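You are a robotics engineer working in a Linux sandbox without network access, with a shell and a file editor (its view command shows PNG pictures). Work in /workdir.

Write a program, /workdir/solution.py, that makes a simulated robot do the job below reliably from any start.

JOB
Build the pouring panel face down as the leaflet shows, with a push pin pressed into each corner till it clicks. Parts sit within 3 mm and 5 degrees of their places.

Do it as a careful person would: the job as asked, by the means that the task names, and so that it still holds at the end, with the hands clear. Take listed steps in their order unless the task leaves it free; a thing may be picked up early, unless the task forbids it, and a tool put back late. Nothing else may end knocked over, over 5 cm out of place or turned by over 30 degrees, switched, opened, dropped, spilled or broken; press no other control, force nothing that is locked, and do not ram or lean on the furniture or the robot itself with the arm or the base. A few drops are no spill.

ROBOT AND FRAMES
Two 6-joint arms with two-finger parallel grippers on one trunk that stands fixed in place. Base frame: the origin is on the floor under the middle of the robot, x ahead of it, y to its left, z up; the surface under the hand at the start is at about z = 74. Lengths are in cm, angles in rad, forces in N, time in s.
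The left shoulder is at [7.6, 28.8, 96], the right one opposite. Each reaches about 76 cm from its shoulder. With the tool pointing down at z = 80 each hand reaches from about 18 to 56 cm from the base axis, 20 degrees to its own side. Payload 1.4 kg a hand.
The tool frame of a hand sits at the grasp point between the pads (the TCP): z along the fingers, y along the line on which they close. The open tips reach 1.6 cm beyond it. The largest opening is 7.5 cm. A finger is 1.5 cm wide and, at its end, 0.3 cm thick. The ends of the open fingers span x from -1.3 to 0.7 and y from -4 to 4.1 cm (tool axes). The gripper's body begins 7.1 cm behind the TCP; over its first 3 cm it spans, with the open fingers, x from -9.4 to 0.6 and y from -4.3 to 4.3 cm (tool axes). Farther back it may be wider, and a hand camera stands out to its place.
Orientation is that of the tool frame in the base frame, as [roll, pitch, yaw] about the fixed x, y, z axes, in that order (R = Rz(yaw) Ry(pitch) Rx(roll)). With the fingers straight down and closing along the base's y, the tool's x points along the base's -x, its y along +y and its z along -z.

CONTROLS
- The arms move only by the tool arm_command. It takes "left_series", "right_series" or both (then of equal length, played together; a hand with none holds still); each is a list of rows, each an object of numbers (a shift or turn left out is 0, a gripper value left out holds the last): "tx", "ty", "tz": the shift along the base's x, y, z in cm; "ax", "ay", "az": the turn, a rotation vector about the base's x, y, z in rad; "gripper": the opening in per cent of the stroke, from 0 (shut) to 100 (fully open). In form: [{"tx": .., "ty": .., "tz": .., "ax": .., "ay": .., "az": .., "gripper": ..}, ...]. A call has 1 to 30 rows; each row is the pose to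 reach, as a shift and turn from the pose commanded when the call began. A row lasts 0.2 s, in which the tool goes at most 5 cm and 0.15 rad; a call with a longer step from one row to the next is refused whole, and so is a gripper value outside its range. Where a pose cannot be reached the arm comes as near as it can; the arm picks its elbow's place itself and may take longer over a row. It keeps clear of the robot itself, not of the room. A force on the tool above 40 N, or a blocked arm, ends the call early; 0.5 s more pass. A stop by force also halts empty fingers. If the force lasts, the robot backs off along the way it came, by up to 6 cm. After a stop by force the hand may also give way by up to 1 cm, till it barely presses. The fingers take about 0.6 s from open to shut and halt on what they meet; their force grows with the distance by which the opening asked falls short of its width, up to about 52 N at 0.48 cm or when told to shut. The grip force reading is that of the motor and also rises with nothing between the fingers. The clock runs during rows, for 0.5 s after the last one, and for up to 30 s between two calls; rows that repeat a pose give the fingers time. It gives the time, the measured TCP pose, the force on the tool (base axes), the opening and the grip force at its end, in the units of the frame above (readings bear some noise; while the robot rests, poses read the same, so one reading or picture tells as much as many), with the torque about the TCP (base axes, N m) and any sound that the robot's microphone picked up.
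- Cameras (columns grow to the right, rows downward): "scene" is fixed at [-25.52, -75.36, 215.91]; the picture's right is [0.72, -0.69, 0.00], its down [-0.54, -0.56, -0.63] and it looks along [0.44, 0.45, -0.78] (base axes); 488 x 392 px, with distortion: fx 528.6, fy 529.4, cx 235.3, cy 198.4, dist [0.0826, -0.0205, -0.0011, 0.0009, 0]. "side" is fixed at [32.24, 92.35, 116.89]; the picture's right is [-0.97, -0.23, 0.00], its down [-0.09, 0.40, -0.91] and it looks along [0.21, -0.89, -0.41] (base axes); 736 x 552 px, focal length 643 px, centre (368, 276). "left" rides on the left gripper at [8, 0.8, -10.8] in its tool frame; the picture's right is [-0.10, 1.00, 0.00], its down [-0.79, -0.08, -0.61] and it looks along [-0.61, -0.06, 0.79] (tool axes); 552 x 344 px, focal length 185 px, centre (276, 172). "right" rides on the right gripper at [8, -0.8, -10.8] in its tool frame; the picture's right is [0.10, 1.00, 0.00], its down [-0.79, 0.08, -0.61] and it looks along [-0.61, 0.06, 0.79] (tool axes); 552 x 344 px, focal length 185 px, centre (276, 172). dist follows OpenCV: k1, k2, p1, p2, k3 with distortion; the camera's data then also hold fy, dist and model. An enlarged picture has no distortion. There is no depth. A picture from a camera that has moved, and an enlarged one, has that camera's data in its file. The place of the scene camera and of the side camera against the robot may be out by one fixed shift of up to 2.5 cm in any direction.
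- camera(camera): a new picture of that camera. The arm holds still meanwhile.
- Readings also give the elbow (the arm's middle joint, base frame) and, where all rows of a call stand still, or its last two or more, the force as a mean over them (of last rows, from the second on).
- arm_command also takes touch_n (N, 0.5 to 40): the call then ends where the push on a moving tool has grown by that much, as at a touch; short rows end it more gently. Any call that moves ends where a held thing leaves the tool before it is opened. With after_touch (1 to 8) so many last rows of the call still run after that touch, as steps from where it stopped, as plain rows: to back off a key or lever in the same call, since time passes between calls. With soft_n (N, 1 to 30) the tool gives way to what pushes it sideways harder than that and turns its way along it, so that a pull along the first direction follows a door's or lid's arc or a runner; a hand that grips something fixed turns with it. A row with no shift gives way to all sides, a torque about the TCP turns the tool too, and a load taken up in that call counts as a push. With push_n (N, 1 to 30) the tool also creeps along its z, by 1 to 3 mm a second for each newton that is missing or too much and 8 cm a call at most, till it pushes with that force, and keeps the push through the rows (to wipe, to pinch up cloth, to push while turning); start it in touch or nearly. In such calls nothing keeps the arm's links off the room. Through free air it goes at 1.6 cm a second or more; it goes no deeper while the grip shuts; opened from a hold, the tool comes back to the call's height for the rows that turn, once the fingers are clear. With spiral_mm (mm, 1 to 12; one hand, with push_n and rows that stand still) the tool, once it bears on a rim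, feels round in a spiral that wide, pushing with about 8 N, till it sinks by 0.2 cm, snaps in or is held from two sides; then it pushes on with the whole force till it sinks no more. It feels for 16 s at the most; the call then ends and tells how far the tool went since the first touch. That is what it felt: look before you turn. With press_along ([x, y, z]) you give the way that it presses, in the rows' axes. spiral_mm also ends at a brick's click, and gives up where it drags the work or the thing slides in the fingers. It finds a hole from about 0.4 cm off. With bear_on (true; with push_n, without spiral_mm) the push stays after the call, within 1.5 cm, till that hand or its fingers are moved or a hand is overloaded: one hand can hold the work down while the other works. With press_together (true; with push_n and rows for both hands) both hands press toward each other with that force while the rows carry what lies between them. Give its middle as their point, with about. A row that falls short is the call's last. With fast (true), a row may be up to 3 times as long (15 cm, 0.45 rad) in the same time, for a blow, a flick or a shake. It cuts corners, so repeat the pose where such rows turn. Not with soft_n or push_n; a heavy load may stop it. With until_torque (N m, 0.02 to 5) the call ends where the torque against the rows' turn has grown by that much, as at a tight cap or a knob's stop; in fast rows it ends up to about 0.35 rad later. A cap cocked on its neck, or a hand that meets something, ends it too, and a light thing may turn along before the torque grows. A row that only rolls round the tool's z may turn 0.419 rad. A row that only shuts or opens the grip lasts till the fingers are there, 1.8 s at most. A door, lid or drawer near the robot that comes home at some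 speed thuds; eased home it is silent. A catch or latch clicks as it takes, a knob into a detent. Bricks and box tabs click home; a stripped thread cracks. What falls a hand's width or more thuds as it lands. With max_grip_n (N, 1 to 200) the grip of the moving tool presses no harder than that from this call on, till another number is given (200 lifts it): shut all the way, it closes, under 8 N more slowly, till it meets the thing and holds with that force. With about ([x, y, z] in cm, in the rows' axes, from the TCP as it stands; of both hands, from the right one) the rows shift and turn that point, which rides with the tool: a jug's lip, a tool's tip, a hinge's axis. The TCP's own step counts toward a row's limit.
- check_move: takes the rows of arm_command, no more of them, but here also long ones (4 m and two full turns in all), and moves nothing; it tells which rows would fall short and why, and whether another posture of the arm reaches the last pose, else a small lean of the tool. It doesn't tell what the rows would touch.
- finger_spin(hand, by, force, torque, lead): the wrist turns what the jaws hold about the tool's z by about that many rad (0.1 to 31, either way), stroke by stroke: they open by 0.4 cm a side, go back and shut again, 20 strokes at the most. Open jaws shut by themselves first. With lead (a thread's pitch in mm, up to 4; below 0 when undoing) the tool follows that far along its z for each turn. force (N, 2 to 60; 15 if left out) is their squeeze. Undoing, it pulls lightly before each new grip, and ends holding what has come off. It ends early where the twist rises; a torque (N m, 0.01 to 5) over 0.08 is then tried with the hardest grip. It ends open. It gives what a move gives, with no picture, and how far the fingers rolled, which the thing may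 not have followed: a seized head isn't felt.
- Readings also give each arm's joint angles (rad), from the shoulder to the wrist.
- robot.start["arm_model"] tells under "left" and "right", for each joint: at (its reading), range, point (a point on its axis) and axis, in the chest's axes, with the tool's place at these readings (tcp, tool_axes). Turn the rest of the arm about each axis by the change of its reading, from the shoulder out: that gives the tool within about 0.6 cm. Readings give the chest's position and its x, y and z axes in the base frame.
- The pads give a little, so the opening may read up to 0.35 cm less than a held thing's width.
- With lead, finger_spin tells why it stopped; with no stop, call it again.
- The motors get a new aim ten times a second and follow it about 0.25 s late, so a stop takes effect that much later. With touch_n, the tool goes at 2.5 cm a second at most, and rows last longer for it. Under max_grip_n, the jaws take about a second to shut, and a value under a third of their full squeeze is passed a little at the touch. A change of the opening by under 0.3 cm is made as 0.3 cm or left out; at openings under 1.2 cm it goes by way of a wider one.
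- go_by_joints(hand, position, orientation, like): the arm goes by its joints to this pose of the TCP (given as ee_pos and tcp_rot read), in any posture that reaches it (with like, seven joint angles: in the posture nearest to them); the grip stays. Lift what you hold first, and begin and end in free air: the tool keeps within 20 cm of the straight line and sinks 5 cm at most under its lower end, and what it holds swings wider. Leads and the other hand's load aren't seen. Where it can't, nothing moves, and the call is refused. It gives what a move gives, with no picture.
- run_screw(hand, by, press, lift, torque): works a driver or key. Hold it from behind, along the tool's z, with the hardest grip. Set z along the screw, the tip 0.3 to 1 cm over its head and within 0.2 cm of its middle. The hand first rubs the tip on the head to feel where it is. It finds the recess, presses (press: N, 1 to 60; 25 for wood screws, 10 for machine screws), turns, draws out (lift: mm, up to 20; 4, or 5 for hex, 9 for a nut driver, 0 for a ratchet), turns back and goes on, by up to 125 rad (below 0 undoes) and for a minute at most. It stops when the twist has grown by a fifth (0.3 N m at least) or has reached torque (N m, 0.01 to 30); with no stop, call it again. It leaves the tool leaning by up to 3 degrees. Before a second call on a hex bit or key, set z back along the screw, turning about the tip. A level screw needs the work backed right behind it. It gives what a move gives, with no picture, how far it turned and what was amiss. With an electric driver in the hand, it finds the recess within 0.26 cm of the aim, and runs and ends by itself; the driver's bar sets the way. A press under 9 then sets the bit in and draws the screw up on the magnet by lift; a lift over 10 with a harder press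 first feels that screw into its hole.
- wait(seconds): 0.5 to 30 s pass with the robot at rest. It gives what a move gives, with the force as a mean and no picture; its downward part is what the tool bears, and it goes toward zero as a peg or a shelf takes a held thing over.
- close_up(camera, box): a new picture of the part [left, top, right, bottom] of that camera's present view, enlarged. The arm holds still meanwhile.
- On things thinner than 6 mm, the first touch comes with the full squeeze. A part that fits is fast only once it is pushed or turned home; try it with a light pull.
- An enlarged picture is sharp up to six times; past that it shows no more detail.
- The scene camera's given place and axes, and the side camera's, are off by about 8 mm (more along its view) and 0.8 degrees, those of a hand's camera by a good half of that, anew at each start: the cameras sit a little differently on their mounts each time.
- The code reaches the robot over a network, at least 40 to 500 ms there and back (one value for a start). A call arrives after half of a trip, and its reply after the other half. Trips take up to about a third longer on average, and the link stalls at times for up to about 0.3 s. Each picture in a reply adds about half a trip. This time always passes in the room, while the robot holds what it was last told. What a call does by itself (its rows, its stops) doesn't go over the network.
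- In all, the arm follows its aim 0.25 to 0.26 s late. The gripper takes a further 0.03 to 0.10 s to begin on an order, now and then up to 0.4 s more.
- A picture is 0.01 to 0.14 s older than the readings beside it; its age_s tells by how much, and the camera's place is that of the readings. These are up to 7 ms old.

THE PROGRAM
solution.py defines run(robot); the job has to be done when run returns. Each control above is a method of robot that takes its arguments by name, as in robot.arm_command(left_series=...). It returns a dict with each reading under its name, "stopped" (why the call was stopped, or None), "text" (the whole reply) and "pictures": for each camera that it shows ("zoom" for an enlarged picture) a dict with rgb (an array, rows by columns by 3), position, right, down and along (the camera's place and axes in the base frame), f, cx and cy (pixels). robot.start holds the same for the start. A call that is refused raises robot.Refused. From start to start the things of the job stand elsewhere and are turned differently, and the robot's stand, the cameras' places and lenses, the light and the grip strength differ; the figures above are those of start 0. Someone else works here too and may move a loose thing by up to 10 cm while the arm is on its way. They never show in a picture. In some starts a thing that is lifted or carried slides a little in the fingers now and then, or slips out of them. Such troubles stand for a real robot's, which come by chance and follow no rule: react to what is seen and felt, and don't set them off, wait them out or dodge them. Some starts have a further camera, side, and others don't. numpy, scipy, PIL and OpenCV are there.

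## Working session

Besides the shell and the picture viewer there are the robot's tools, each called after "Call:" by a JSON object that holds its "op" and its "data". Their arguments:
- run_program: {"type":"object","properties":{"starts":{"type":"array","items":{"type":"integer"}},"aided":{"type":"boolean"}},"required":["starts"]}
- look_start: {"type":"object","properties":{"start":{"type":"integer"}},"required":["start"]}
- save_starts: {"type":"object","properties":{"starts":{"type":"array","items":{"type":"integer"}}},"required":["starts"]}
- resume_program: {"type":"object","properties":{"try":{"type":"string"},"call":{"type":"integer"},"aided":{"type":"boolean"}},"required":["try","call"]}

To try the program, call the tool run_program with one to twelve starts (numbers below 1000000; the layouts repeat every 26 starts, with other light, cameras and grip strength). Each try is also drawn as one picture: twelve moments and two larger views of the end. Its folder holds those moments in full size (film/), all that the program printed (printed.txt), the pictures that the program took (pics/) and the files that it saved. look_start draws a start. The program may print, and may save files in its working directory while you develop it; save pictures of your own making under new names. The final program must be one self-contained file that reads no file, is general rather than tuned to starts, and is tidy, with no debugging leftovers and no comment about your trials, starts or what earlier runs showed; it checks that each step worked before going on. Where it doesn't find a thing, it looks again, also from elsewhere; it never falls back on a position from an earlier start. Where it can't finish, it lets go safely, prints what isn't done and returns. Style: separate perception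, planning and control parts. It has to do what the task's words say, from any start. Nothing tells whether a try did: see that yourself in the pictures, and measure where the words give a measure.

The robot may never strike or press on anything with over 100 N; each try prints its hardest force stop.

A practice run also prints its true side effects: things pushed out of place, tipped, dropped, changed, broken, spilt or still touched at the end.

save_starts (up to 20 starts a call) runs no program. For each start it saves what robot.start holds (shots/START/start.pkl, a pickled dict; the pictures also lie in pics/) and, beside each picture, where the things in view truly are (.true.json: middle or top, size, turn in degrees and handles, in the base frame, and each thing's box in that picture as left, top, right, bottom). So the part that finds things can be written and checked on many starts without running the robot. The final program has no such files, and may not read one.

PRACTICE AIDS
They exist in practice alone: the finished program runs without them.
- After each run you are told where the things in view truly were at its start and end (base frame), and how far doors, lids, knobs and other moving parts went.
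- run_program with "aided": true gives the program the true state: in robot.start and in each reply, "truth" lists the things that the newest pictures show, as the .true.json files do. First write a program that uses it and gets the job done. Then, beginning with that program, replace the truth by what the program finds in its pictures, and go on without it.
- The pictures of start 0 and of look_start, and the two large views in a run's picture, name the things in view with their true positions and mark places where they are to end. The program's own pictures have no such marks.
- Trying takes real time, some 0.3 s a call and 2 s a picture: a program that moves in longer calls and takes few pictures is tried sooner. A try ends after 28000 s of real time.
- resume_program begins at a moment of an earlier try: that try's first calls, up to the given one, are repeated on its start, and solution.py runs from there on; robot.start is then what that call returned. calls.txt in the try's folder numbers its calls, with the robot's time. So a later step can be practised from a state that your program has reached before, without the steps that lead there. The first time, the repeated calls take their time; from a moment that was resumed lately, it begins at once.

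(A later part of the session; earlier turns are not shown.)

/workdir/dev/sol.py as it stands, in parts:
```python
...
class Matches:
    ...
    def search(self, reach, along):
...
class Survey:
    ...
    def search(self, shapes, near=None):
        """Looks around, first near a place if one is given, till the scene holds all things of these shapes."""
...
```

```bash
cd /workdir; cat src/f_plan.py
```

```text
# ================================================================= planning

# By how much an arm may go back, to its left and up as it leaves a place and before it comes to the next.
DETOURS = ((), (0, 0, 4), (0, 0, 8), (6, 0, 8), (-6, 0, 10), (2, 6, 4), (2, -6, 4), (12, 0, 12), (0, 0, 18),
           (16, 0, 18), (24, 0, 14))


def strain(arm, q):
    """How awkward each set of joint angles is; infinite where the arm can't take it."""
    low, high = np.maximum(arm.low, (-1.9, -0.6, 0.46, -9, -9, -9)), np.minimum(arm.high, (1.9, 9, 2.7, 9, 9, 9))
    room = np.minimum(q - low, high - q)
    return np.where(room.min(-1) > 0.06, (soft(room, 0.35, 0) ** 2).sum(-1), np.inf)


def outline(hand, gap=None):
    """Points all over the hand and its load, in the tool frame."""
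    points = hand_shape(round(hand.gap if gap is None else gap, 1), hand.arm.side).skin
    return points if hand.load is None else np.vstack([points, carry(hand.load.local, hand.load.shape.skin)])


def route(scene, hand, goal, gap=None):
    """Joint angles to pass through on a clear way to the goal, or None."""
    arm, points = hand.arm, outline(hand, gap)

    def room(tool):
        return scene.clearance(carry(tool, points), hand.load)

    def drawn_back(q, back, aside, up):
        pose = arm.frames(q)[-1]
        out = unit((pose[:3, 3] - arm.root) * (1, 1, 0))
        return arm.bounded(arm.solve(shifted(pose, up * UP + aside * np.cross(UP, out) - back * out)))

    def clear(path):
        tools = arm.tool(np.vstack([np.linspace(a, b, 60) for a, b in zip(path, path[1:])]))
        steps = step_between(tools[:-1], tools[1:])
        gone = np.r_[0, np.cumsum(norm(steps[:, :3]) + 15 * norm(steps[:, 3:]))]
        margins = np.minimum(1.3, np.minimum(first + 0.3 * gone, last + 0.3 * (gone[-1] - gone)) - 0.6)
        samples = np.random.default_rng(0).permutation(np.unique(gone // 1.5, return_index=True)[1])
        return all(room(tools[k]) > margins[k] for k in samples)

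    first, last = room(arm.tool(hand.q)), room(arm.tool(goal))
    for detour in DETOURS:
        path = [hand.q, drawn_back(hand.q, *detour), drawn_back(goal, *detour), goal] if detour else [hand.q, goal]
        if clear(path):
            return path[1:]
    return None


class Lookouts:
    """Poses all over one arm's range from which its camera can look at the table."""

    def __init__(self, hand):
        self.hand = hand
        draw = functools.partial(np.random.default_rng(0).uniform, size=4000)
        heading, out = hand.arm.side * draw(-0.8, 1.3), draw(20, 56)
        at = np.c_[hand.arm.root[:2] + out[:, None] * np.c_[np.cos(heading), np.sin(heading)], draw(82, 110)]
        tools = tool_pose(at, heading + draw(-2, 2), draw(-38, 55) * DEG) @ make_pose(rot_x(draw(-0.25, 0.25)))
        q = hand.arm.solve(tools)
        lowest = carry(tools, np.vstack(hand_shape(FULL_GAP, hand.arm.side).corners))[..., 2].min(1)
        self.q = q[(strain(hand.arm, q) < 0.6) & (lowest > TABLE_Z + 5.5)]

    def sight(self, points):
        """How well each point is seen from each lookout, from 0 to 1."""
        lens = View(self.hand.lens, self.hand.camera())
        free = lens.cover(self.hand.in_view(lens.camera), 6) == 0
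        free[:8] = free[-8:] = free[:, :8] = free[:, -8:] = False
        cameras = self.hand.arm.tool(self.q) @ self.hand.arm.mount()
        local = carry(inverse(cameras), points)
        pixels = local[..., :2] / np.maximum(local[..., 2:], 1e-3) * lens.focal + lens.centre
        column, row = np.moveaxis(np.clip(pixels, 0, lens.size - 1).astype(int), -1, 0)
        far = norm(local)
        steep = (cameras[:, None, 2, 3] - points[:, 2]) / far
        return free[row, column] * soft(steep, 0.42, 0.72) * soft(far, 75, 42)

    def close_sight(self, body):
        """How well a body is seen as a whole from each lookout away from the present one; the nearer the better."""
        arm = self.hand.arm
        far = norm((arm.tool(self.q) @ arm.mount())[:, :3, 3] - body.middle)
        return self.sight(body.corners()).min(1) * self.elsewhere(0.25) / np.maximum(far, 20)

    def elsewhere(self, by):
        """Which lookouts differ from where the arm stands by more than that in some joint."""
        return np.abs(self.q - self.hand.q).max(1) > by

    def best(self, scene, merit):
        """The best lookout that the arm has a clear way to: its index and that way."""
        points = outline(self.hand)
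        for k in np.argsort(-merit)[:np.sum(merit > 0)]:
            if scene.clearance(carry(self.hand.arm.tool(self.q[k]), points), self.hand.load) > 1.5:
                path = route(scene, self.hand, self.q[k])
                if path is not None:
                    return k, path
        raise Trouble('there is no place to look from')


HOVER = 5.5
RELAY_COST = 2.5
EASY = 3.5      # the most that taking a part should cost
FAR = 57.0      # from an arm; a part beyond this is near the end of its reach
RUN_UP = 1.4    # from a rake to the part, as a stroke begins
HANDY_X = 42.0
PRESS_POINT = np.array([-0.1, 0, 0.42])
PRESS_FORCE = 26.0


# A tool pose in a part's frame, the part's width there, and the opening to come with. A final grasp will do for
# mounting the part, an exact one allows no leeway, and one with a tilt is for setting the part down at that tilt.
Grasp = collections.namedtuple('Grasp', 'pose width opening cost final exact tilt', defaults=(True, False, None))


def pads_on(point, yaw, lean, depth):
    """The tool pose whose pads hold a point, with the lowest corner of their tips that far below it."""
    rot = tool_pose((0, 0, 0), yaw, lean)[:3, :3]
    tip, inward = rot @ (0.14, 0, FINGER_TIP), rot @ (-0.2, 0, -0.98)
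    lowest = min((rot @ (x, 0, FINGER_TIP))[2] for x in (0.73, -0.45))
    return make_pose(rot, point - tip - inward * (lowest + depth - tip[2]) / inward[2])


def bar_grasps(shape):
    """To mount a bar it is held near one end, so that the camera sees that end's hole and its dowel."""
    hole = shape.bounds[1][0] - BAR_HALF_WIDTH
    places = {2.8: 0.1, 4.5: 0.1, 6: 0.0, 7.5: 0.6, hole: 0.1}     # from the hole, with their costs
    return [Grasp(flat_pose(0, 0, 0, flip) @ pads_on((along - hole, 0, 1.0), 0, lean * DEG, 0.7),
                  2 * BAR_HALF_WIDTH, 4.2, cost + (lean - 8) ** 2 / 2500, final=4 < along < 8)
            for flip in (0, np.pi) for along, cost in places.items() for lean in range(-25, 46, 10)]


def block_grasps():
    """The plate lies on the bars at the end, so to mount it the pads take it over its foot, and only just."""
    holds = [(side, 0.7, 0.35) for side in range(4)] + [(side, -1.9, 0.6) for side in range(2)]
    return [Grasp(pads_on((along * (1 - side % 2), along * (side % 2), 1.65), side * np.pi / 2, lean * DEG, depth),
                  2 * BLOCK_HALF, FULL_GAP, (lean - 5) ** 2 / 2500 + 0.5 * (along < 0), along > 0)
            for side, along, depth in holds for lean in range(-25, 46, 10)]


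def pin_grasps():
    """A lying pin is taken by its head, with the tool leaning so far that it can then hold the pin upright.

    Where the fingers can't get at it from the sides, it is taken from end to end to be laid elsewhere; a little
    off its axis, if it lies against something.
    """
    pin = lying_pin(0, 0, 0, 0)
    head, middle = carry(pin, PIN_HEAD), carry(pin, PIN.middle)
    final = {(0, -38): 0.1, (0, -35): 0.0, (0, -30): 0.2, (180, 45): 12.0}
    ways = {(yaw, lean): (lean - 5) ** 2 / 5000 for yaw in (0, 180) for lean in range(-25, 46, 10)} | final
    across = [Grasp(inverse(pin) @ pads_on(head, yaw * DEG, lean * DEG, 0.75), PIN_WIDTH, 3.5, cost,
                    final=(yaw, lean) in final)
              for (yaw, lean), cost in ways.items()]
    stances = [(lean, 0.0) for lean in range(-15, 46, 10)] + [*itertools.product(range(5, 36, 10), (0.35, -0.4))]
    lengthwise = [Grasp(inverse(pin) @ pads_on(middle + (0, side * ahead, 0), side * np.pi / 2, lean * DEG, 0.9),
                        PIN_HEIGHT + NEEDLE, 6.2, 1.5 + 4 * abs(ahead) + (lean - 5) ** 2 / 5000,
                        final=False, exact=True)
                  for side in (-1, 1) for lean, ahead in stances]
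    return across + lengthwise


def bar_turns(shape):
    """A bar on its side or its back is rolled so far that it falls onto its next side when it is let go."""
    for roll, to, lift in ((90, 38, 0.2), (-90, -38, 0.2), (180, 118, 0.5), (180, 242, 0.5)):
        rest, tilt = (rested(shape, rot_x(angle * DEG)) for angle in (roll, to))
        _, width, height = np.ptp(carry(rest, np.array(shape.bounds)), axis=0)
        for along, flip, lean in itertools.product((0, -3, 3), (0, np.pi), range(-15, 36, 10)):
            pose = inverse(rest) @ pads_on((along, 0, height - 0.45), flip, lean * DEG, 0.45)
            cost = (lean - 5) ** 2 / 2500 + abs(along) / 5
            yield rest[2, :3], Grasp(pose, width, width + 1.1, cost, False, True, raised(tilt, lift))


def block_turns():
    """A block on its back is taken by its foot and stood on its side, or first laid elsewhere as it is."""
    rest = rested(BLOCK, rot_x(np.pi))
    for foot, tilt, heading in (((1.22, 0.5, 0.45), rot_x(266 * DEG), 90), ((0.5, 1.22, 0.45), rot_y(94 * DEG), 0)):
        for flip, lean in itertools.product((0, 180), (-45, -40, -35, 0, 15, 30, 45, 50)):
            pose = inverse(rest) @ pads_on(carry(rest, foot), (heading + flip) * DEG, lean * DEG, 0.55)
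            cost, put = (0.0, rested(BLOCK, tilt)) if abs(lean) > 30 else (5.0, rest)
            yield rest[2, :3], Grasp(pose, 3.15, 4.6, cost, False, True, put)


GRASPS = {LONG_BAR: bar_grasps(LONG_BAR), SHORT_BAR: bar_grasps(SHORT_BAR), BLOCK: block_grasps(), PIN: pin_grasps()}
TURNS = {LONG_BAR: [*bar_turns(LONG_BAR)], SHORT_BAR: [*bar_turns(SHORT_BAR)], BLOCK: [*block_turns()], PIN: []}


def grasps_for(part):
    """The grasps for a part as it lies: those that turn it over if it needs that."""
    return [grasp for up, grasp in TURNS[part.shape] if up @ part.pose[2, :3] > 0.75] or GRASPS[part.shape]


# For each seat, in the panel's frame, the poses that are equally right there.
SEATS = {LONG_BAR: [flat_pose(x, 0, 0, np.array([-0.5, 0.5]) * np.pi) for x in DOWELS[:2, 0]],
         SHORT_BAR: [flat_pose(0, y, 0, np.array([0, np.pi])) for y in DOWELS[1:3, 1]],
         BLOCK: [flat_pose(*DOWELS[k], DOWEL_HEIGHT, np.array([np.pi + k * np.pi / 2])) @ make_pose(at=-BLOCK_HOLE)
                 for k in range(4)],
         PIN: [flat_pose(x, y, DOWEL_HEIGHT, np.arange(0, 360, 10) * DEG) for x, y in DOWELS]}


def free_seats(scene, shape):
    taken = [part.local[:3, 3] for part in scene.mounted(shape)]
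    return [seat for seat in SEATS[shape] if all(norm(seat[0, :3, 3] - place) > 3 for place in taken)]


def backed(tool, by):
    """The tool pose drawn up by so much, within the plane of its pads."""
    across = tool[..., :3, 1]
    return shifted(tool, by * unit(UP - across * across[..., 2:]))


def hand_fits(scene, arm, tool, opening, *ignored):
    """Whether the open hand is clear there and on its way down; the tips may come down to a surface."""
    skin = hand_shape(opening, arm.side).skin
    tips = skin[:, 2] > -1.25
    return all(scene.clearance(carry(backed(tool, up), skin[~tips]), *ignored) > 0.55
               and scene.clearance(carry(backed(tool, up + 0.55), skin[tips]), *ignored) > 0.25
               for up in (0, 1.5, 3.5))


def leeway(part):
    """Poses a little off a part's own, for which a grasp still takes it, and what they cost."""
    if part.shape is PIN:
        roll, turn = grid((0, -7, 7, -14, 14, -20, 20), (0, -9, 9, -18, 18))
        about, rot = PIN_HEAD, rot_x(turn * DEG) @ rot_z(roll * DEG)
        cost, lift = (roll / 12) ** 2 + np.abs(turn) / 12, 0.024 * np.abs(roll)
    elif part.shape is BLOCK:
        turn = np.array([0, -8, 8, -15, 15])
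        about, rot, cost, lift = np.zeros(3), rot_z(turn * DEG), np.abs(turn) / 12, 0 * turn
    else:
        roll = np.array([0, -6, 6, -12, 12])
        about, rot, cost, lift = UP, rot_x(roll * DEG), np.abs(roll) / 10, 0.035 * np.abs(roll)
    return raised(part.pose @ make_pose(rot, about) @ make_pose(at=-about), lift), cost


def rake_poses(bar, grip, part, way):
    """Poses of a bar that is held at grip, with its other end low behind a part; and what each costs."""
    end = -np.sign(grip[0, 3])
    options = grid((-1, 1), np.array([0, 6, 12, 18, 26, 34]) * DEG, np.arange(-60, 61, 10) * DEG, (3.2, 1.5))
    side, slope, roll, beyond = np.compress(options[1] * options[3] < 1.1, options, axis=1)
    rot = rot_z(np.arctan2(way[1], way[0]) + side * np.pi / 2) @ rot_y(end * slope) @ rot_x(roll)
    behind = ((part.middle - part.corners()) @ way).max() + BAR_HALF_WIDTH + RUN_UP
    blade = np.outer(end * (bar.shape.bounds[1][0] - beyond), (1, 0, 0)) + UP
    poses = make_pose(rot, part.middle - behind * way) @ make_pose(at=-blade)
    lowest = carry(poses, np.vstack(bar.shape.corners))[..., 2].min(1)
    return raised(poses, TABLE_Z + 0.45 - lowest), 2 * slope + 1.5 * np.abs(roll) - 0.6 * beyond


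Move = collections.namedtuple('Move', 'cost part hand grasp take put seat')
Stroke = collections.namedtuple('Stroke', 'cost move part start shift')


def by_cost(options):
    return sorted(filter(None, options), key=lambda option: option.cost)


def cheapest_of(options):
    return next(iter(by_cost(options)), None)


def lowest_of(costs, count):
    """The indices of up to so many of the lowest costs that are finite."""
    return [k for k in np.argsort(costs)[:count] if np.isfinite(costs[k])]


class Planner:
    """Finds the cheapest way for a part to a seat, laying it down to take it anew up to twice on the way."""

    def __init__(self, scene, hands):
        self.scene, self.hands = scene, hands
        self.failures = {hand: [] for hand in hands}     # tool poses

    @contextlib.contextmanager
    def attempt(self, hand, tool):
        """Remembers where a hand was working if the enclosed step fails."""
        self.failures[hand].append(tool)
        yield
        self.failures[hand].pop()

    def effort(self, hand, tools):
        """The strain of working at each tool pose and of coming to it; more where a step has failed before."""
        arm = hand.arm
        cost = np.maximum(*(strain(arm, arm.motors_for(backed(tools, by), rough=True)) for by in (0, HOVER)))
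        for failed in self.failures[hand]:
            cost += 2 * np.exp(-((tools - failed) ** 2 * (2, 2, 2, 0.1)).sum((-1, -2)))
        return cost

    def distance(self, places):
        """How far each place is from the nearer arm."""
        return np.min([norm((places - hand.arm.root)[..., :2]) for hand in self.hands], axis=0)

    def spots(self, part):
        """Frames with level room for a part all round: not before the panel, and on it only if the part is due."""
        scene, relief = self.scene, Relief(self.scene.without(part))
        x, y, yaw = np.random.default_rng(0).uniform((20, -55, 0), (62, 62, 2 * np.pi), (30000, 3)).T
< truncated lines 292-294 >
....shape.skin[::7])
        cells, berth = relief.cells(points), 1.2 if part.shape in BARS else 1.8
        level = relief.around(berth)[cells].max(1) - relief.around(berth, cv2.erode)[cells].min(1) < 0.1
        hull = ConvexHull(scene.extent).equations
        on_table = (places[:, 2] < TABLE_Z + 0.05) & ((places[:, :2] @ hull[:, :2].T + hull[:, 2]).max(1) < -2.5)
        on_panel = (np.abs(places[:, 2] - PANEL_Z) < 0.1) & (part.shape is scene.due() and part.pose[2, 2] > -0.5)
        x, y, _ = np.moveaxis(carry(inverse(scene.panel.pose), points), -1, 0)
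        before = ((x < -PANEL_HALF[0]) & (np.abs(y) < PANEL_HALF[1] + 2)).any(1)
        return frames[level & (on_table | on_panel) & ~before & (self.distance(places) < FAR - 2)][:2500]

    def plan(self, part, seats, relays):
        """The first move of the cheapest way with one of these numbers of relays, or None."""
        scene, held = self.scene, part.base in self.hands
        if (part.base.grasp if held else grasps_for(part)[0]).tilt is not None:
            return self.set_down(part)
        pairs = [(hand, grasp) for hand in self.hands for grasp in GRASPS[part.shape]]
        starts, start_cost = leeway(part)
        if held:
            pairs.append((part.base, self.present_grasp(part)))
            starts, start_cost = starts[:1], start_cost[:1]
        seats = np.vstack(seats)
        goals = scene.panel.pose @ seats
        poses = np.vstack([starts, goals] + ([self.spots(part) @ level_pose(part.shape)] if any(relays) else []))
        begin, end, spots = np.split(np.arange(len(poses)), np.cumsum([len(starts), len(goals)]))
        cost = np.array([self.effort(hand, poses @ grasp.pose) + grasp.cost / 2 for hand, grasp in pairs])
        cost[:, begin] += start_cost
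        cost[np.ix_([grasp.exact for _, grasp in pairs], begin[1:])] = np.inf
        cost[:, end] += 0.1 * (PANEL_HALF[0] - (goals - scene.panel.pose)[:, 0, 3])
        cost[:, spots] += 0.004 * norm(poses[spots, :2, 3] - scene.panel.pose[:2, 3])
        cost[np.ix_([not grasp.final for _, grasp in pairs], end)] = np.inf
        if held:
            cost[:, 0] = np.r_[np.full(len(pairs) - 1, np.inf), 0]
        checked = {(len(pairs) - 1, 0)} if held else set()
        for _ in range(1500):
            total, chain = self.cheapest(cost, begin, end, spots, relays)
            if not np.isfinite(total):
                return None
            for pair, pose in [step for step in chain if step not in checked]:
                hand, grasp = pairs[pair]
                if not hand_fits(scene, hand.arm, poses[pose] @ grasp.pose, grasp.opening, part):
                    cost[pair, pose] = np.inf
                    break
                checked.add((pair, pose))
            else:
                (pair, first), (_, second) = chain[:2]
                hand, grasp = pairs[pair]
                seat = seats[second - len(starts)] if len(chain) == 2 else None
                return Move(total, part, hand, grasp, poses[first] @ grasp.pose, poses[second], seat)
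        return None

    @staticmethod
    def present_grasp(part):
        """How a part is held; it still does for mounting if it is much like one of the grasps for that."""
        pose, planned = inverse(part.local), part.base.grasp
        steps = step_between(pose, np.array([grasp.pose for grasp in GRASPS[part.shape] if grasp.final]))
        final = planned.final and np.any((norm(steps[:, :3]) < 1.3) & (norm(steps[:, 3:]) < 0.45))
        return planned._replace(pose=pose, cost=0.0, final=final)

    @staticmethod
    def cheapest(cost, begin, end, spots, relays):
        """The cheapest chain of (pair, pose) through the table of costs, and its total."""
        arrive, leave, between = cost[:, begin].min(1), cost[:, end].min(1), cost[:, spots]
        layers, totals = [], [arrive + leave]
        for _ in range(max(relays) if len(spots) else 0):
            laid = arrive[:, None] + between
            taken = laid.min(0) + RELAY_COST + between
            layers.append((laid, taken))
            arrive = taken.min(1)
            totals.append(arrive + leave)
        totals = np.where(np.isin(range(len(totals)), relays)[:, None], totals, np.inf)
        count, pair = np.unravel_index(totals.argmin(), totals.shape)
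        chain = [(pair, end[cost[pair, end].argmin()])]
        for laid, taken in reversed(layers[:count]):
            spot = taken[pair].argmin()
            chain.append((pair, spots[spot]))
            pair = laid[:, spot].argmin()
            chain.append((pair, spots[spot]))
        chain.append((pair, begin[cost[pair, begin].argmin()]))
        return totals.min(), chain[::-1]

    def next_move(self, parts, seats, direct=True):
        """The cheapest first move of any of these parts; with direct, a cheap one without relays will do."""
        for relays in ([0], [0, 1, 2]) if direct else ([1, 2],):
            move = cheapest_of(self.plan(part, seats, relays) for part in parts)
            if any(relays) or (move and move.cost < 2 * RELAY_COST):
                return move

    def set_down(self, part):
        """The easiest move that lays a part down anywhere, tilted as its grasp asks or else as it is held; or None."""
        spots, moves, options = self.spots(part), self.holds(part), []
        if part.base in self.hands:
            as_held = raised(rested(part.shape, rot_z(-yaw_of(part.pose)) @ part.pose[:3, :3]), 0.5)
            moves.append(moves[0]._replace(cost=20.0, grasp=moves[0].grasp._replace(tilt=as_held)))
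        for move in moves:
            poses = spots @ (level_pose(part.shape) if move.grasp.tilt is None else move.grasp.tilt)
            costs = move.cost + self.effort(move.hand, poses @ move.grasp.pose)
            costs += 0.01 * norm(poses[:, :3, 3] - part.middle)
            options += [move._replace(cost=costs[k], put=poses[k]) for k in lowest_of(costs, 80)]
        for move in by_cost(options):
            if hand_fits(self.scene, move.hand.arm, move.put @ move.grasp.pose, move.grasp.opening, part):
                return move
        return None

    def press_pose(self, pin, busy):
        """The hand and the tool pose to press a standing pin home: pads on its head, tips over its flange."""
        yaw, lean = grid(np.arange(0, 360, 10) * DEG, np.arange(0, 36, 5) * DEG)
        tools = tool_pose(pin.pose[:3, 3] + 1.85 * UP, yaw, lean) @ make_pose(at=-PRESS_POINT)
        options = []
        for hand in self.hands:
            costs = self.effort(hand, tools) + lean + 0.7 * (hand is not busy)
            for k in np.flatnonzero(np.isfinite(costs)):
                q = hand.arm.motors_for(tools[k])
                lag = hand.arm.lag_for(q, -PRESS_FORCE * UP, PRESS_POINT)
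                options.append((costs[k] + strain(hand.arm, q + lag) + 40 * lag[3:] @ lag[3:], hand, tools[k]))
        for cost, hand, tool in sorted(options, key=lambda option: option[0]):
            if np.isfinite(cost) and hand_fits(self.scene, hand.arm, tool, 4.0, pin):
                return hand, tool
        raise Trouble('no hand can press a pin')

    def takes(self, part, *ignored):
        """The moves that take a part at ease, one for each hand and grasp that will do; the cheapest first."""
        grasps = grasps_for(part)
        starts, start_cost = leeway(part)
        tools = starts @ np.array([grasp.pose for grasp in grasps])[:, None]
        costs = np.array([self.effort(hand, tools) for hand in self.hands]) + start_cost
        costs += [[grasp.cost / 2] for grasp in grasps]
        costs[:, [grasp.exact for grasp in grasps], 1:] = np.inf
        while costs.min() < EASY:
            side, kind, start = best = np.unravel_index(costs.argmin(), costs.shape)
            move = Move(costs[best], part, self.hands[side], grasps[kind], tools[kind, start], part.pose, None)
            costs[best] = np.inf
            if hand_fits(self.scene, move.hand.arm, move.take, move.grasp.opening, part, *ignored):
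                costs[side, kind] = np.inf
                yield move

    def holds(self, part):
        """The ways to hold a part: as it is held, or else as it can be taken."""
        if part.base in self.hands:
            return [Move(0.0, part, part.base, self.present_grasp(part), None, None, None)]
        return list(self.takes(part))

    def within_reach(self, shape, pose):
        """Whether a part could be taken at a pose, once the other loose parts are out of the way."""
        return any(self.takes(Body(shape, pose), *(part for kind in PARTS for part in self.scene.loose(kind))))

    def stranded(self):
        return [part for part in self.scene.lying() if not self.within_reach(part.shape, part.pose)]

    def remoteness(self, part):
        """A map of how far a part would have to slide from each place, around the other things, to be well in reach."""
        relief = Relief(self.scene.without(part, *(hand.load for hand in self.hands)))
        toll = 1.5 * (relief.around(3.6 if part.shape is BLOCK else 2.4) > TABLE_Z + 0.5)
        left = 99.0 * ((self.distance(relief.PLACES) > (54 if part.shape in BARS else 60)) | (toll > 0))
        steps = relief.STEP * np.hypot(*np.indices((5, 5)) - 2)
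        for _ in range(45):
            left = np.minimum(left, grey_erosion(left, structure=-steps) + toll)
        return left

    def rake_shifts(self, part, way, remoteness):
        """The rake's shifts along a way that bring a part nearer or into reach however it turns, with their gains."""
        turns = np.array((-10, 10) if part.shape in BARS else (0, 60, 120)) * DEG
        skin, loads = carry(part.pose, part.shape.skin[::3]), [hand.load for hand in self.hands]
        needed, found = min(self.scene.room(skin, part, *loads), 0.6) - 0.1, []
        for length in np.arange(1, 12):
            before, after = (remoteness[Relief.cells(part.middle + far * way)] for far in (0, length))
            if after > before + 6 or self.scene.room(skin + (length + 0.7) * way, part, *loads) < needed:
                break
            if length in (3, 5, 8, 11):
                poses = shifted(swung(part.pose, part.middle, turns), (length - 0.7) * way)
                reached = np.mean([self.within_reach(part.shape, pose) for pose in poses])
                gain = before - after + reached * (3 + 0.6 * after) - 0.1 * length
                found += [(gain, (length + RUN_UP) * way)] if gain > 1 else []
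        return found

    def stroke_is_clear(self, stroke):
        """Whether bar and hand are clear of the other things on their way down, along and up."""
        bar, grasp, arm = stroke.move.part, stroke.move.grasp, stroke.move.hand.arm
        fingers = hand_shape(round(grasp.width, 1), arm.side).skin[::2]
        points = np.vstack([carry(inverse(grasp.pose), bar.shape.skin), fingers])
        along = shifted(stroke.start @ grasp.pose, np.linspace(stroke.shift, 0 * stroke.shift, 7))
        above = [raised(along[-1], 2.5), backed(raised(along[-1], 1.0), HOVER), raised(along[0], HOVER)]
        return all(self.scene.clearance(carry(tool, points), bar, stroke.part) > 0.44 for tool in [*along, *above])

    def best_stroke(self, part, holds):
        """The best stroke at a part, with a bar held by one of these moves; or None."""
        options, remoteness = [], self.remoteness(part)
        heights = Relief(self.scene.without(part, *(move.part for move in holds))).around(0.4)

        def price(move, poses):
            points = carry(poses, move.part.shape.skin[::4])
            fouls = (points[..., 2] < heights[Relief.cells(points)] + 0.4).any(1)
            return np.where(fouls, np.inf, self.effort(move.hand, poses @ move.grasp.pose))

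        for way in rot_z(np.arange(0, 360, 10) * DEG)[:, 0]:
            shifts = self.rake_shifts(part, way, remoteness)
            for move in holds if shifts else []:
                poses, costs = rake_poses(move.part, move.grasp.pose, part, way)
                costs += move.cost + 2 * price(move, poses)
                best = lowest_of(costs, 12)
                for gain, shift in shifts if best else []:
                    totals = costs[best] - gain + price(move, shifted(poses[best], shift))
                    options += [Stroke(total, move, part, pose, shift)
                                for total, pose in zip(totals, poses[best]) if total < 2]
        return next(filter(self.stroke_is_clear, by_cost(options)[:4000]), None)

    def strokes(self):
        """The best stroke for each part out of reach; the bar in hand is preferred, and next a bar that is due."""
        bars, strokes = self.scene.loose(LONG_BAR) + self.scene.loose(SHORT_BAR), []
        for part in self.stranded():
            holds = {}
            for bar in [bar for bar in bars if bar is not part]:
                detour = 0 if bar.base else any(hand.load for hand in self.hands) + (bar.shape is not self.scene.due())
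                for move in self.holds(bar):
                    *axes, along = move.grasp.pose[0] * np.sign(move.grasp.pose[0, 3])
                    near = norm((part.middle - move.hand.arm.root)[:2]) < 86
                    if near and move.grasp.tilt is None and along > 4:
                        kind = move.hand, bar.shape, round(along), *np.round(axes, 2)
                        holds[kind] = cheapest_of([holds.get(kind), move._replace(cost=move.cost / 3 + detour)])
            strokes.append(self.best_stroke(part, holds.values()))
        return list(filter(None, strokes))

    def panel_goal(self):
        """Where to draw the panel, or None: on its mat, and so near that the far pins can be pressed firmly."""
        scene, panel = self.scene, self.scene.panel
        far = self.distance(carry(scene.mat.pose, DOWELS @ np.eye(2, 3))).max()
        step = step_between(panel.pose, shifted(scene.mat.pose, (-np.clip(far - 54.5, 0, 4.2), 0, PANEL_Z - TABLE_Z)))
        goal, assembly = panel.pose, scene.assembly()
        needed = min(scene.room(carry(goal, PANEL.skin), *assembly), 0.5) - 0.1
        for pose in (nudged(panel.pose, share * step) for share in np.linspace(0.1, 1, 10)):
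            if scene.room(carry(pose, PANEL.skin), *assembly) < needed:
                break
            goal = pose
        return goal if norm(carry(goal, PANEL.skin) - carry(panel.pose, PANEL.skin)).max() > 2.6 else None

    def panel_move(self, goal):
        """The move that draws the panel to a goal by one of the bars on it, or None."""
        scene, options = self.scene, []
        for bar in scene.mounted(LONG_BAR) + scene.mounted(SHORT_BAR):
            for move in self.takes(bar):
                tool = goal @ inverse(scene.panel.pose) @ move.take
                cost = move.cost + self.effort(move.hand, tool) + 0.1 * abs(move.grasp.pose[0, 3])
                if np.isfinite(cost) and hand_fits(scene, move.hand.arm, tool, move.grasp.opening, *scene.assembly()):
                    options.append(move._replace(cost=cost, put=goal))
        return cheapest_of(options)
```

```bash
cd /workdir; ls runs | cut -c1-3 | sort | uniq -c | tail -16 | tr '\n' ' '; cat > tmp/blk.py <<'E'
import sys,glob,re
for pre in sys.argv[1:]:
  for f in sorted(glob.glob(f'/workdir/runs/{pre}*/log.txt')):
    cur=None
    for l in open(f):
        w=l.split()
        if len(w)<2 or not w[0].isdigit(): continue
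        if w[1] in('mount','pick','lay','press','TROUBLE'):
            if cur and cur[1]>1: print(cur[0]+(' !!' if w[1]=='TROUBLE' else ''))
            cur=None
        if w[1]=='mount' and w[2]=='corner':
            cur=[f"{f.split('/')[-2][:3]}_{f.split('/')[-2][9:]} {w[0]} {w[4][0]} {re.search(r'to (.*?\])',l).group(1)} ",0]; N=globals().get('N',0)+1
        elif cur and w[1]=='entry': cur[0]+=' |'; cur[1]+=1
        elif cur and w[1] in('plunged','seen','down'): 
            v=eval(re.search(r'\[\[.*\]\]',l).group(0))[0]
            if w[1]=='seen': cur[0]+=f' s{(v[0]**2+v[1]**2)**.5:.2f},{v[2]:.2f}'
            else: cur[0]+=f' {w[1][0]}{v[2]:.2f}'
print(N)
E
python3 tmp/blk.py 04 051 | sed 's/0\././g' | cut -c1-220
```

```text
      8 037       1 038       1 039      10 040      12 041      12 042      12 043      12 044       1 045      12 046       1 047       1 048       1 049      12 050       4 051       1 rep 040_0 453 l [39. 16. 75.]  | p.45 d.43 s.08,.43 d.41 s.29,.54 | p.47 d.17 s.13,.22
040_19 745 l [58. 27. 75.]  | p.57 | p.13 d.07 s.13,.14
040_19 826 l [58.  7. 75.]  | p.51 d.47 s.02,.56 | p.29 d.24 s.07,.43 d.35 s.09,.41 d.09 s.04,.06
040_19 908 l [43.  7. 75.]  | p.50 d.42 s.04,.59 | p.47 d.09 s.23,.57 | p.45 d-.11 s.22,.07
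040_20 454 l [57. -3. 75.]  | p.24 d.35 s.12,.42 d.32 s.11,.40 d.39 s.13,.39 | p.36 d.31 s.12,.40 d.13 s.14,.16
040_20 625 l [42. 17. 75.]  | p.54 | p.39 d.32 s.20,.47 d.46 s.21,.49 d.50 s.22,.51 | p.41 d.39 s.22,.57 | p.42 d.34 s.05,.48 d.46 s.31,.78 | p.56
040_22 582 l [4. 17. 75.]  | p.42 d.30 s.13,.45 d.42 s.11,.53 | p.45 d.41 s.17,.63 | p.52 d.50 s.20,.66 | p.59 | p.65 !!
040_22 706 l [4. 17. 75.]  | p.50 d.37 s.17,.56 | p.55
040_4 483 r [35.  2. 75.]  | p.33 d.25 s.21,.53 d.42 s.17,.49 d.48 s.29,.52 | p.32 d.27 s.17,.49 d.46 s.19,.53 d.51 s.20,.52 | p.43 d.37 s.21,.53 | p.39 d.32 s.28,.60 | p.39 d.34 s.19,.57 !!
040_4 613 r [35.  2. 75.]  | p.37 d.33 s.25,.61 | p.41 d.39 s.23,.58 | p.36 d.32 s.04,.52 d.48 s.02,.47 d.44 s.02,.48
041_28 570 r [4. -2. 75.]  | p.67 | p.19 d.12 s.10,.21
041_29 414 l [54. 27. 75.]  | p.49 d.46 s.11,.52 d.47 s.10,.49 d.45 s.09,.48 | p.43 d.37 s.07,.49 d.46 s.08,.47 d.45 s.08,.47 | p.45 d.37 s.06,.49 d.09 s.10,.07
041_31 407 l [5.  7. 75.]  | p.56 | p.22 d.15 s.08,.23
041_36 653 l [36. 22. 75.]  | p.46 d.39 s.25,.64 | p.35 d.29 s.08,.77 | p.16 d.07 s.12,.08
041_37 431 l [43.  2. 75.]  | p.42 d.36 s.17,.42 d.39 s.17,.41 d.39 s.15,.39 | p.16 d.00 s.08,.04
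041_37 540 r [28.  2. 75.]  | p.24 d.21 s.06,.38 d.34 s.08,.41 d.37 s.09,.40 | p.40 d.31 s.09,.44 d.41 s.11,.45 d.41 s.12,.44 | p.75 | p.37 d.32 s.23,.44 d.40 s.22,.45 d.40 s.10,.48 | p.38 d.32 s.13,.47 d.41 s.14,.46 d.4
041_37 683 l [28.  2. 75.]  | p.52 d.46 s.09,.41 d.37 s.15,.49 d.46 s.16,.52 | p.46 d.49 s.38,.71 | p.27 d.24 s.04,.29
041_38 626 l [55.  6. 75.]  | p.68 | p.05 d-.01 s.11,.08
041_40 740 l [55. 17. 75.]  | p.43 d.38 s.07,.49 d.46 s.07,.47 d.42 s.07,.47 | p.53 d.46 s.06,.50 d.46 s.07,.48 d.13 s.09,.15
041_41 546 l [48. 17. 75.]  | p.38 d.30 s.11,.50 d.43 s.13,.51 d.46 s.13,.51 | p.18 d.10 s.11,.10
041_41 644 l [33. -3. 75.]  | p.42 d.32 s.10,.48 d.45 s.11,.51 d.49 s.15,.57 | p.25 d.21 s.05,.16
041_45 889 l [43. 27. 75.]  | p.46 d.37 s.10,.56 | p.45 d.38 s.09,.56 | p.51 d.10 s.10,.33
041_45 981 r [43.  7. 75.]  | p.63 | p.72 | p.74 | p.67 | p.43 d.38 s.14,.44 d.42 s.14,.43 d.41 s.14,.43 !!
041_58 380 l [46. 27. 75.]  | p.43 d.33 s.16,.53 d.44 s.17,.52 d.47 s.17,.52 | p.51 d.02 s.08,.08
041_69 748 l [42. 12. 75.]  | p.58 | p.20 d.18 s.04,.25
042_56 385 l [5. 22. 75.]  | p.59 | p.60 | p.50 d.31 s.13,.64 | p.64 | p.61 !!
042_56 675 l [35. 22. 75.]  | p.30 d.27 s.24,.41 d.38 s.25,.43 d.40 s.19,.41 | p.32 d.26 s.14,.45 d.40 s.13,.46 d.44 s.15,.49 | p.17 d.05 s.42,.76 | p.56 | p.37 d.24 s.16,.36
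042_60 542 l [5.  2. 75.]  | p.56 | p.21 d.18 s.02,.22
042_60 637 l [36.  2. 75.]  | p.34 d.28 s.20,.39 d.37 s.21,.39 d.38 s.21,.40 | p.50 d.47 s.14,.64 | p.35 d.28 s.19,.39 d.35 s.19,.40 d.41 s.20,.41 | p.53 | p.55 !!
042_67 564 l [48. -3. 75.]  | p1.00 | p.22 d.18 s.26,.40 | p.26 d.21 s.17,.29
042_67 707 r [33. -3. 75.]  | p.61 | p.43 d.36 s.26,.56 | p.39 d.22 s.25,.12 | p.17 d.12 s.18,.31
042_68 999 r [35. -3. 75.]  | p.31 d.27 s.12,.39 d.32 s.19,.41 d.39 s.18,.39 | p.61 | p.30 d.26 s.20,.42 d.39 s.21,.45 d.43 s.13,.41 | p.59 | p.46 d.41 s.17,.48 d.47 s.20,.46 d.37 s.23,.38 !!
042_68 1132 l [35. -3. 75.]  | p.84 | p.98 | p.92 | p.88 | p.86 !!
042_68 1318 l [35. 16. 75.]  | p.36 d.30 s.21,.49 d.46 s.21,.52 d.48 s.22,.53 | p.44 d.07 s.08,.16 !!
042_70 661 r [35.  3. 75.]  | p.64 | p.88 | p.63 | p.67 | p.49 d.56 s.42,.90 !!
042_70 828 l [35.  2. 75.]  | p.60 | p.63 | p.73 | p.76 | p.61 !!
042_76 661 r [33. -7. 75.]  | p.51 d.30 s.19,.46 d.44 s.04,.47 d.43 s.03,.41 | p.46 d.35 s.00,.43 d.39 s.10,.07
043_78 734 l [54. 17. 75.]  | p.46 d.41 s.15,.47 d.45 s.13,.46 d.45 s.13,.45 | p.46 d.44 s.06,.49 d.14 s.08,.13
043_82 367 l [5. 22. 75.]  | p.53 | p.56 | p.61 | p.60 | p.62 !!
043_82 575 r [35.  2. 75.]  | p.36 d.30 s.03,.40 d.40 s.02,.41 d.39 s.01,.42 | p.46 d.40 s.01,.43 d.41 s.01,.44 d.41 s.01,.44 | p.48 d.41 s.01,.44 d.41 s.01,.43 d.40 s.00,.44 | p.40 d.37 s.02,.43 d.41 s.01,.43 d.40 s.01,
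043_86 378 l [51. 21. 75.]  | p.43 d.36 s.20,.46 d.42 s.18,.45 d.39 s.18,.44 | p.49 d.44 s.06,.50 d.04 s.11,.10
043_86 451 l [51.  2. 75.]  | p1.07 | p.50 d.24 s.28,.56 | p1.09 | p.33 d.09 s.09,.08
043_91 536 l [53. 27. 75.]  | p.56 | p.35 d.26 s.14,.38
043_96 446 l [5.  3. 75.]  | p.55 | p.39 d.29 s.04,.38 d.38 s.04,.38
043_98 593 l [42. 17. 75.]  | p.54 | p.51 d.48 s.05,.56 | p.53 | p.67 | p.55 !!
043_98 747 r [42. -3. 75.]  | p.53 d.51 s.05,.49 d.46 s.04,.46 d.45 s.04,.45 | p.46 d.42 s.02,.45 d.42 s.02,.44 d.42 s.02,.43 | p.51 d.46 s.10,.47 d.45 s.10,.45 d.43 s.08,.42 | p.73 | p.41 d.39 s.13,.44 d.41 s.12,.43 d.4
043_98 879 r [42. -3. 75.]  | p.49 d.46 s.04,.55 | p.53 d.52 s.13,.62 | p.82 | p.58 | p.80 !!
043_98 996 l [42. -3. 75.]  | p.59 | p.50 d.39 s.02,.49 d.45 s.03,.47 d.44 s.04,.47 | p.39 d-.03 s.10,.09
043_99 440 r [4. -2. 75.]  | p.54 | p.15 d.12 s.04,.30
044_100 507 r [41. -3. 75.]  | p.68 | p.22 d.19 s.07,.25
044_100 570 l [41. 17. 75.]  | p.42 d.40 s.06,.50 d.46 s.07,.51 d.46 s.07,.51 | p.50 d.42 s.04,.54 | p.47 d.41 s.09,.53 | p.64 | p.44 d.39 s.22,.52 d.48 s.23,.52 d.50 s.22,.50 !!
044_100 691 l [41. 16. 75.]  | p.51 d.44 s.09,.52 d.47 s.09,.50 d.47 s.09,.47 | p.68 | p.51 d.40 s.09,.51 d.48 s.09,.48 d.44 s.09,.47 | p.47 d.42 s.06,.49 d.45 s.06,.47 d.45 s.06,.47 | p.45 d.38 s.09,.48 d.43 s.09,.47 d.
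044_101 616 l [39. 12. 75.]  | p.39 d.34 s.12,.50 d.45 s.12,.51 d.45 s.12,.49 | p.62 | p.39 d.31 s.21,.52 d.48 s.23,.55 | p.66 | p.40 d.34 s.03,.51 d.46 s.09,.55 !!
044_103 674 r [38.  3. 75.]  | p.63 | p.33 d.25 s.04,.36
044_109 478 l [35. 27. 75.]  | p.10 d.04 s.29,.18 | p.20 d.15 s.16,.12 !!
044_123 681 l [58. 27. 75.]  | p.46 d.36 s.06,.57 | p.63 | p.45 d.38 s.16,.62 | p.43 d.03 s.12,.13
044_123 777 l [58.  7. 75.]  | p.82 | p.85 | p.86 | p.05 d.02 s.09,.08
046_129 397 l [53.  3. 75.]  | p.55 | p.60 | p.53 | p.38 d.32 s.05,.39
046_142 545 l [55. 26. 75.]  | p.52 d.40 s.04,.54 | p.24 d.17 s.05,.25
046_148 339 l [5. 22. 75.]  | p.55 | p.53 | p.42 d.36 s.06,.44
051_165 597 l [55. 17. 75.]  | p.62 | p.15 d.15 s.08,.37
051_171 337 r [48. -3. 75.]  | p.58 | p.56 | p.40 d.22 s.02,.31
051_173 789 l [43. 11. 75.]  | p.57 | p.22 d.19 s.02,.30
051_173 848 r [42. -8. 75.]  | p.56 | p.34 d.30 s.04,.39
051_178 520 l [55. 17. 75.]  | p.52 d.41 s.07,.53 | p.56 | p.45 d.11 s.10,.19
051_178 664 l [4. 17. 75.]  | p.47 d.42 s.06,.57 | p.55 | p.53 d.49 s.08,.60 | p.68 | p.70 !!
314
```

```bash
cd /workdir; grep -n "BLOCK\|DOWEL" src/b_shapes.py | head -30; python3 dev/vv.py 051_start178 660 750 4
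```

```text
2:TABLE, MAT, WOOD, DOWEL, CHERRY, BLUE, STEEL, HAND, HOLE, CARD = range(10)
122:DOWELS = (PANEL_HALF - BAR_HALF_WIDTH) * [(1, 1), (-1, 1), (-1, -1), (1, -1)]
123:DOWEL_RADIUS = 0.49
124:DOWEL_HEIGHT = 2.5
126:BLOCK_HALF = 2.8
127:BLOCK_PLATE = 0.5
128:BLOCK_HEIGHT = 1.9
129:BLOCK_HOLE = np.array([-1.6, -1.6, BLOCK_HEIGHT])
147:    for x, y in DOWELS:
148:        shape.turned(x, y, [(DOWEL_RADIUS, 0), (DOWEL_RADIUS, DOWEL_HEIGHT - 0.2), (0.36, DOWEL_HEIGHT)], DOWEL)
149:        shape.ring(x, y, 0, DOWEL_RADIUS)
150:        shape.ring(x, y, DOWEL_HEIGHT, 0.26, hole=True)
176:    h, cut, inner = BLOCK_HALF, 1.2, -0.35
177:    shape.prism([(-h, -h), (h, -h), (h, cut), (cut, h), (-h, h)], BLOCK_HEIGHT - BLOCK_PLATE, BLOCK_HEIGHT, CHERRY)
178:    shape.prism([(inner, inner), (h, inner), (h, cut), (cut, h), (inner, h)], 0, BLOCK_HEIGHT - BLOCK_PLATE, CHERRY)
179:    shape.ring(*BLOCK_HOLE, HOLE_RADIUS, hole=True)
180:    shape.ring(*BLOCK_HOLE[:2], BLOCK_HEIGHT - BLOCK_PLATE, HOLE_RADIUS, hole=True)
246:BLOCK = block_shape()
252:PARTS = {LONG_BAR: 2, SHORT_BAR: 2, BLOCK: 4, PIN: 4}
10
```

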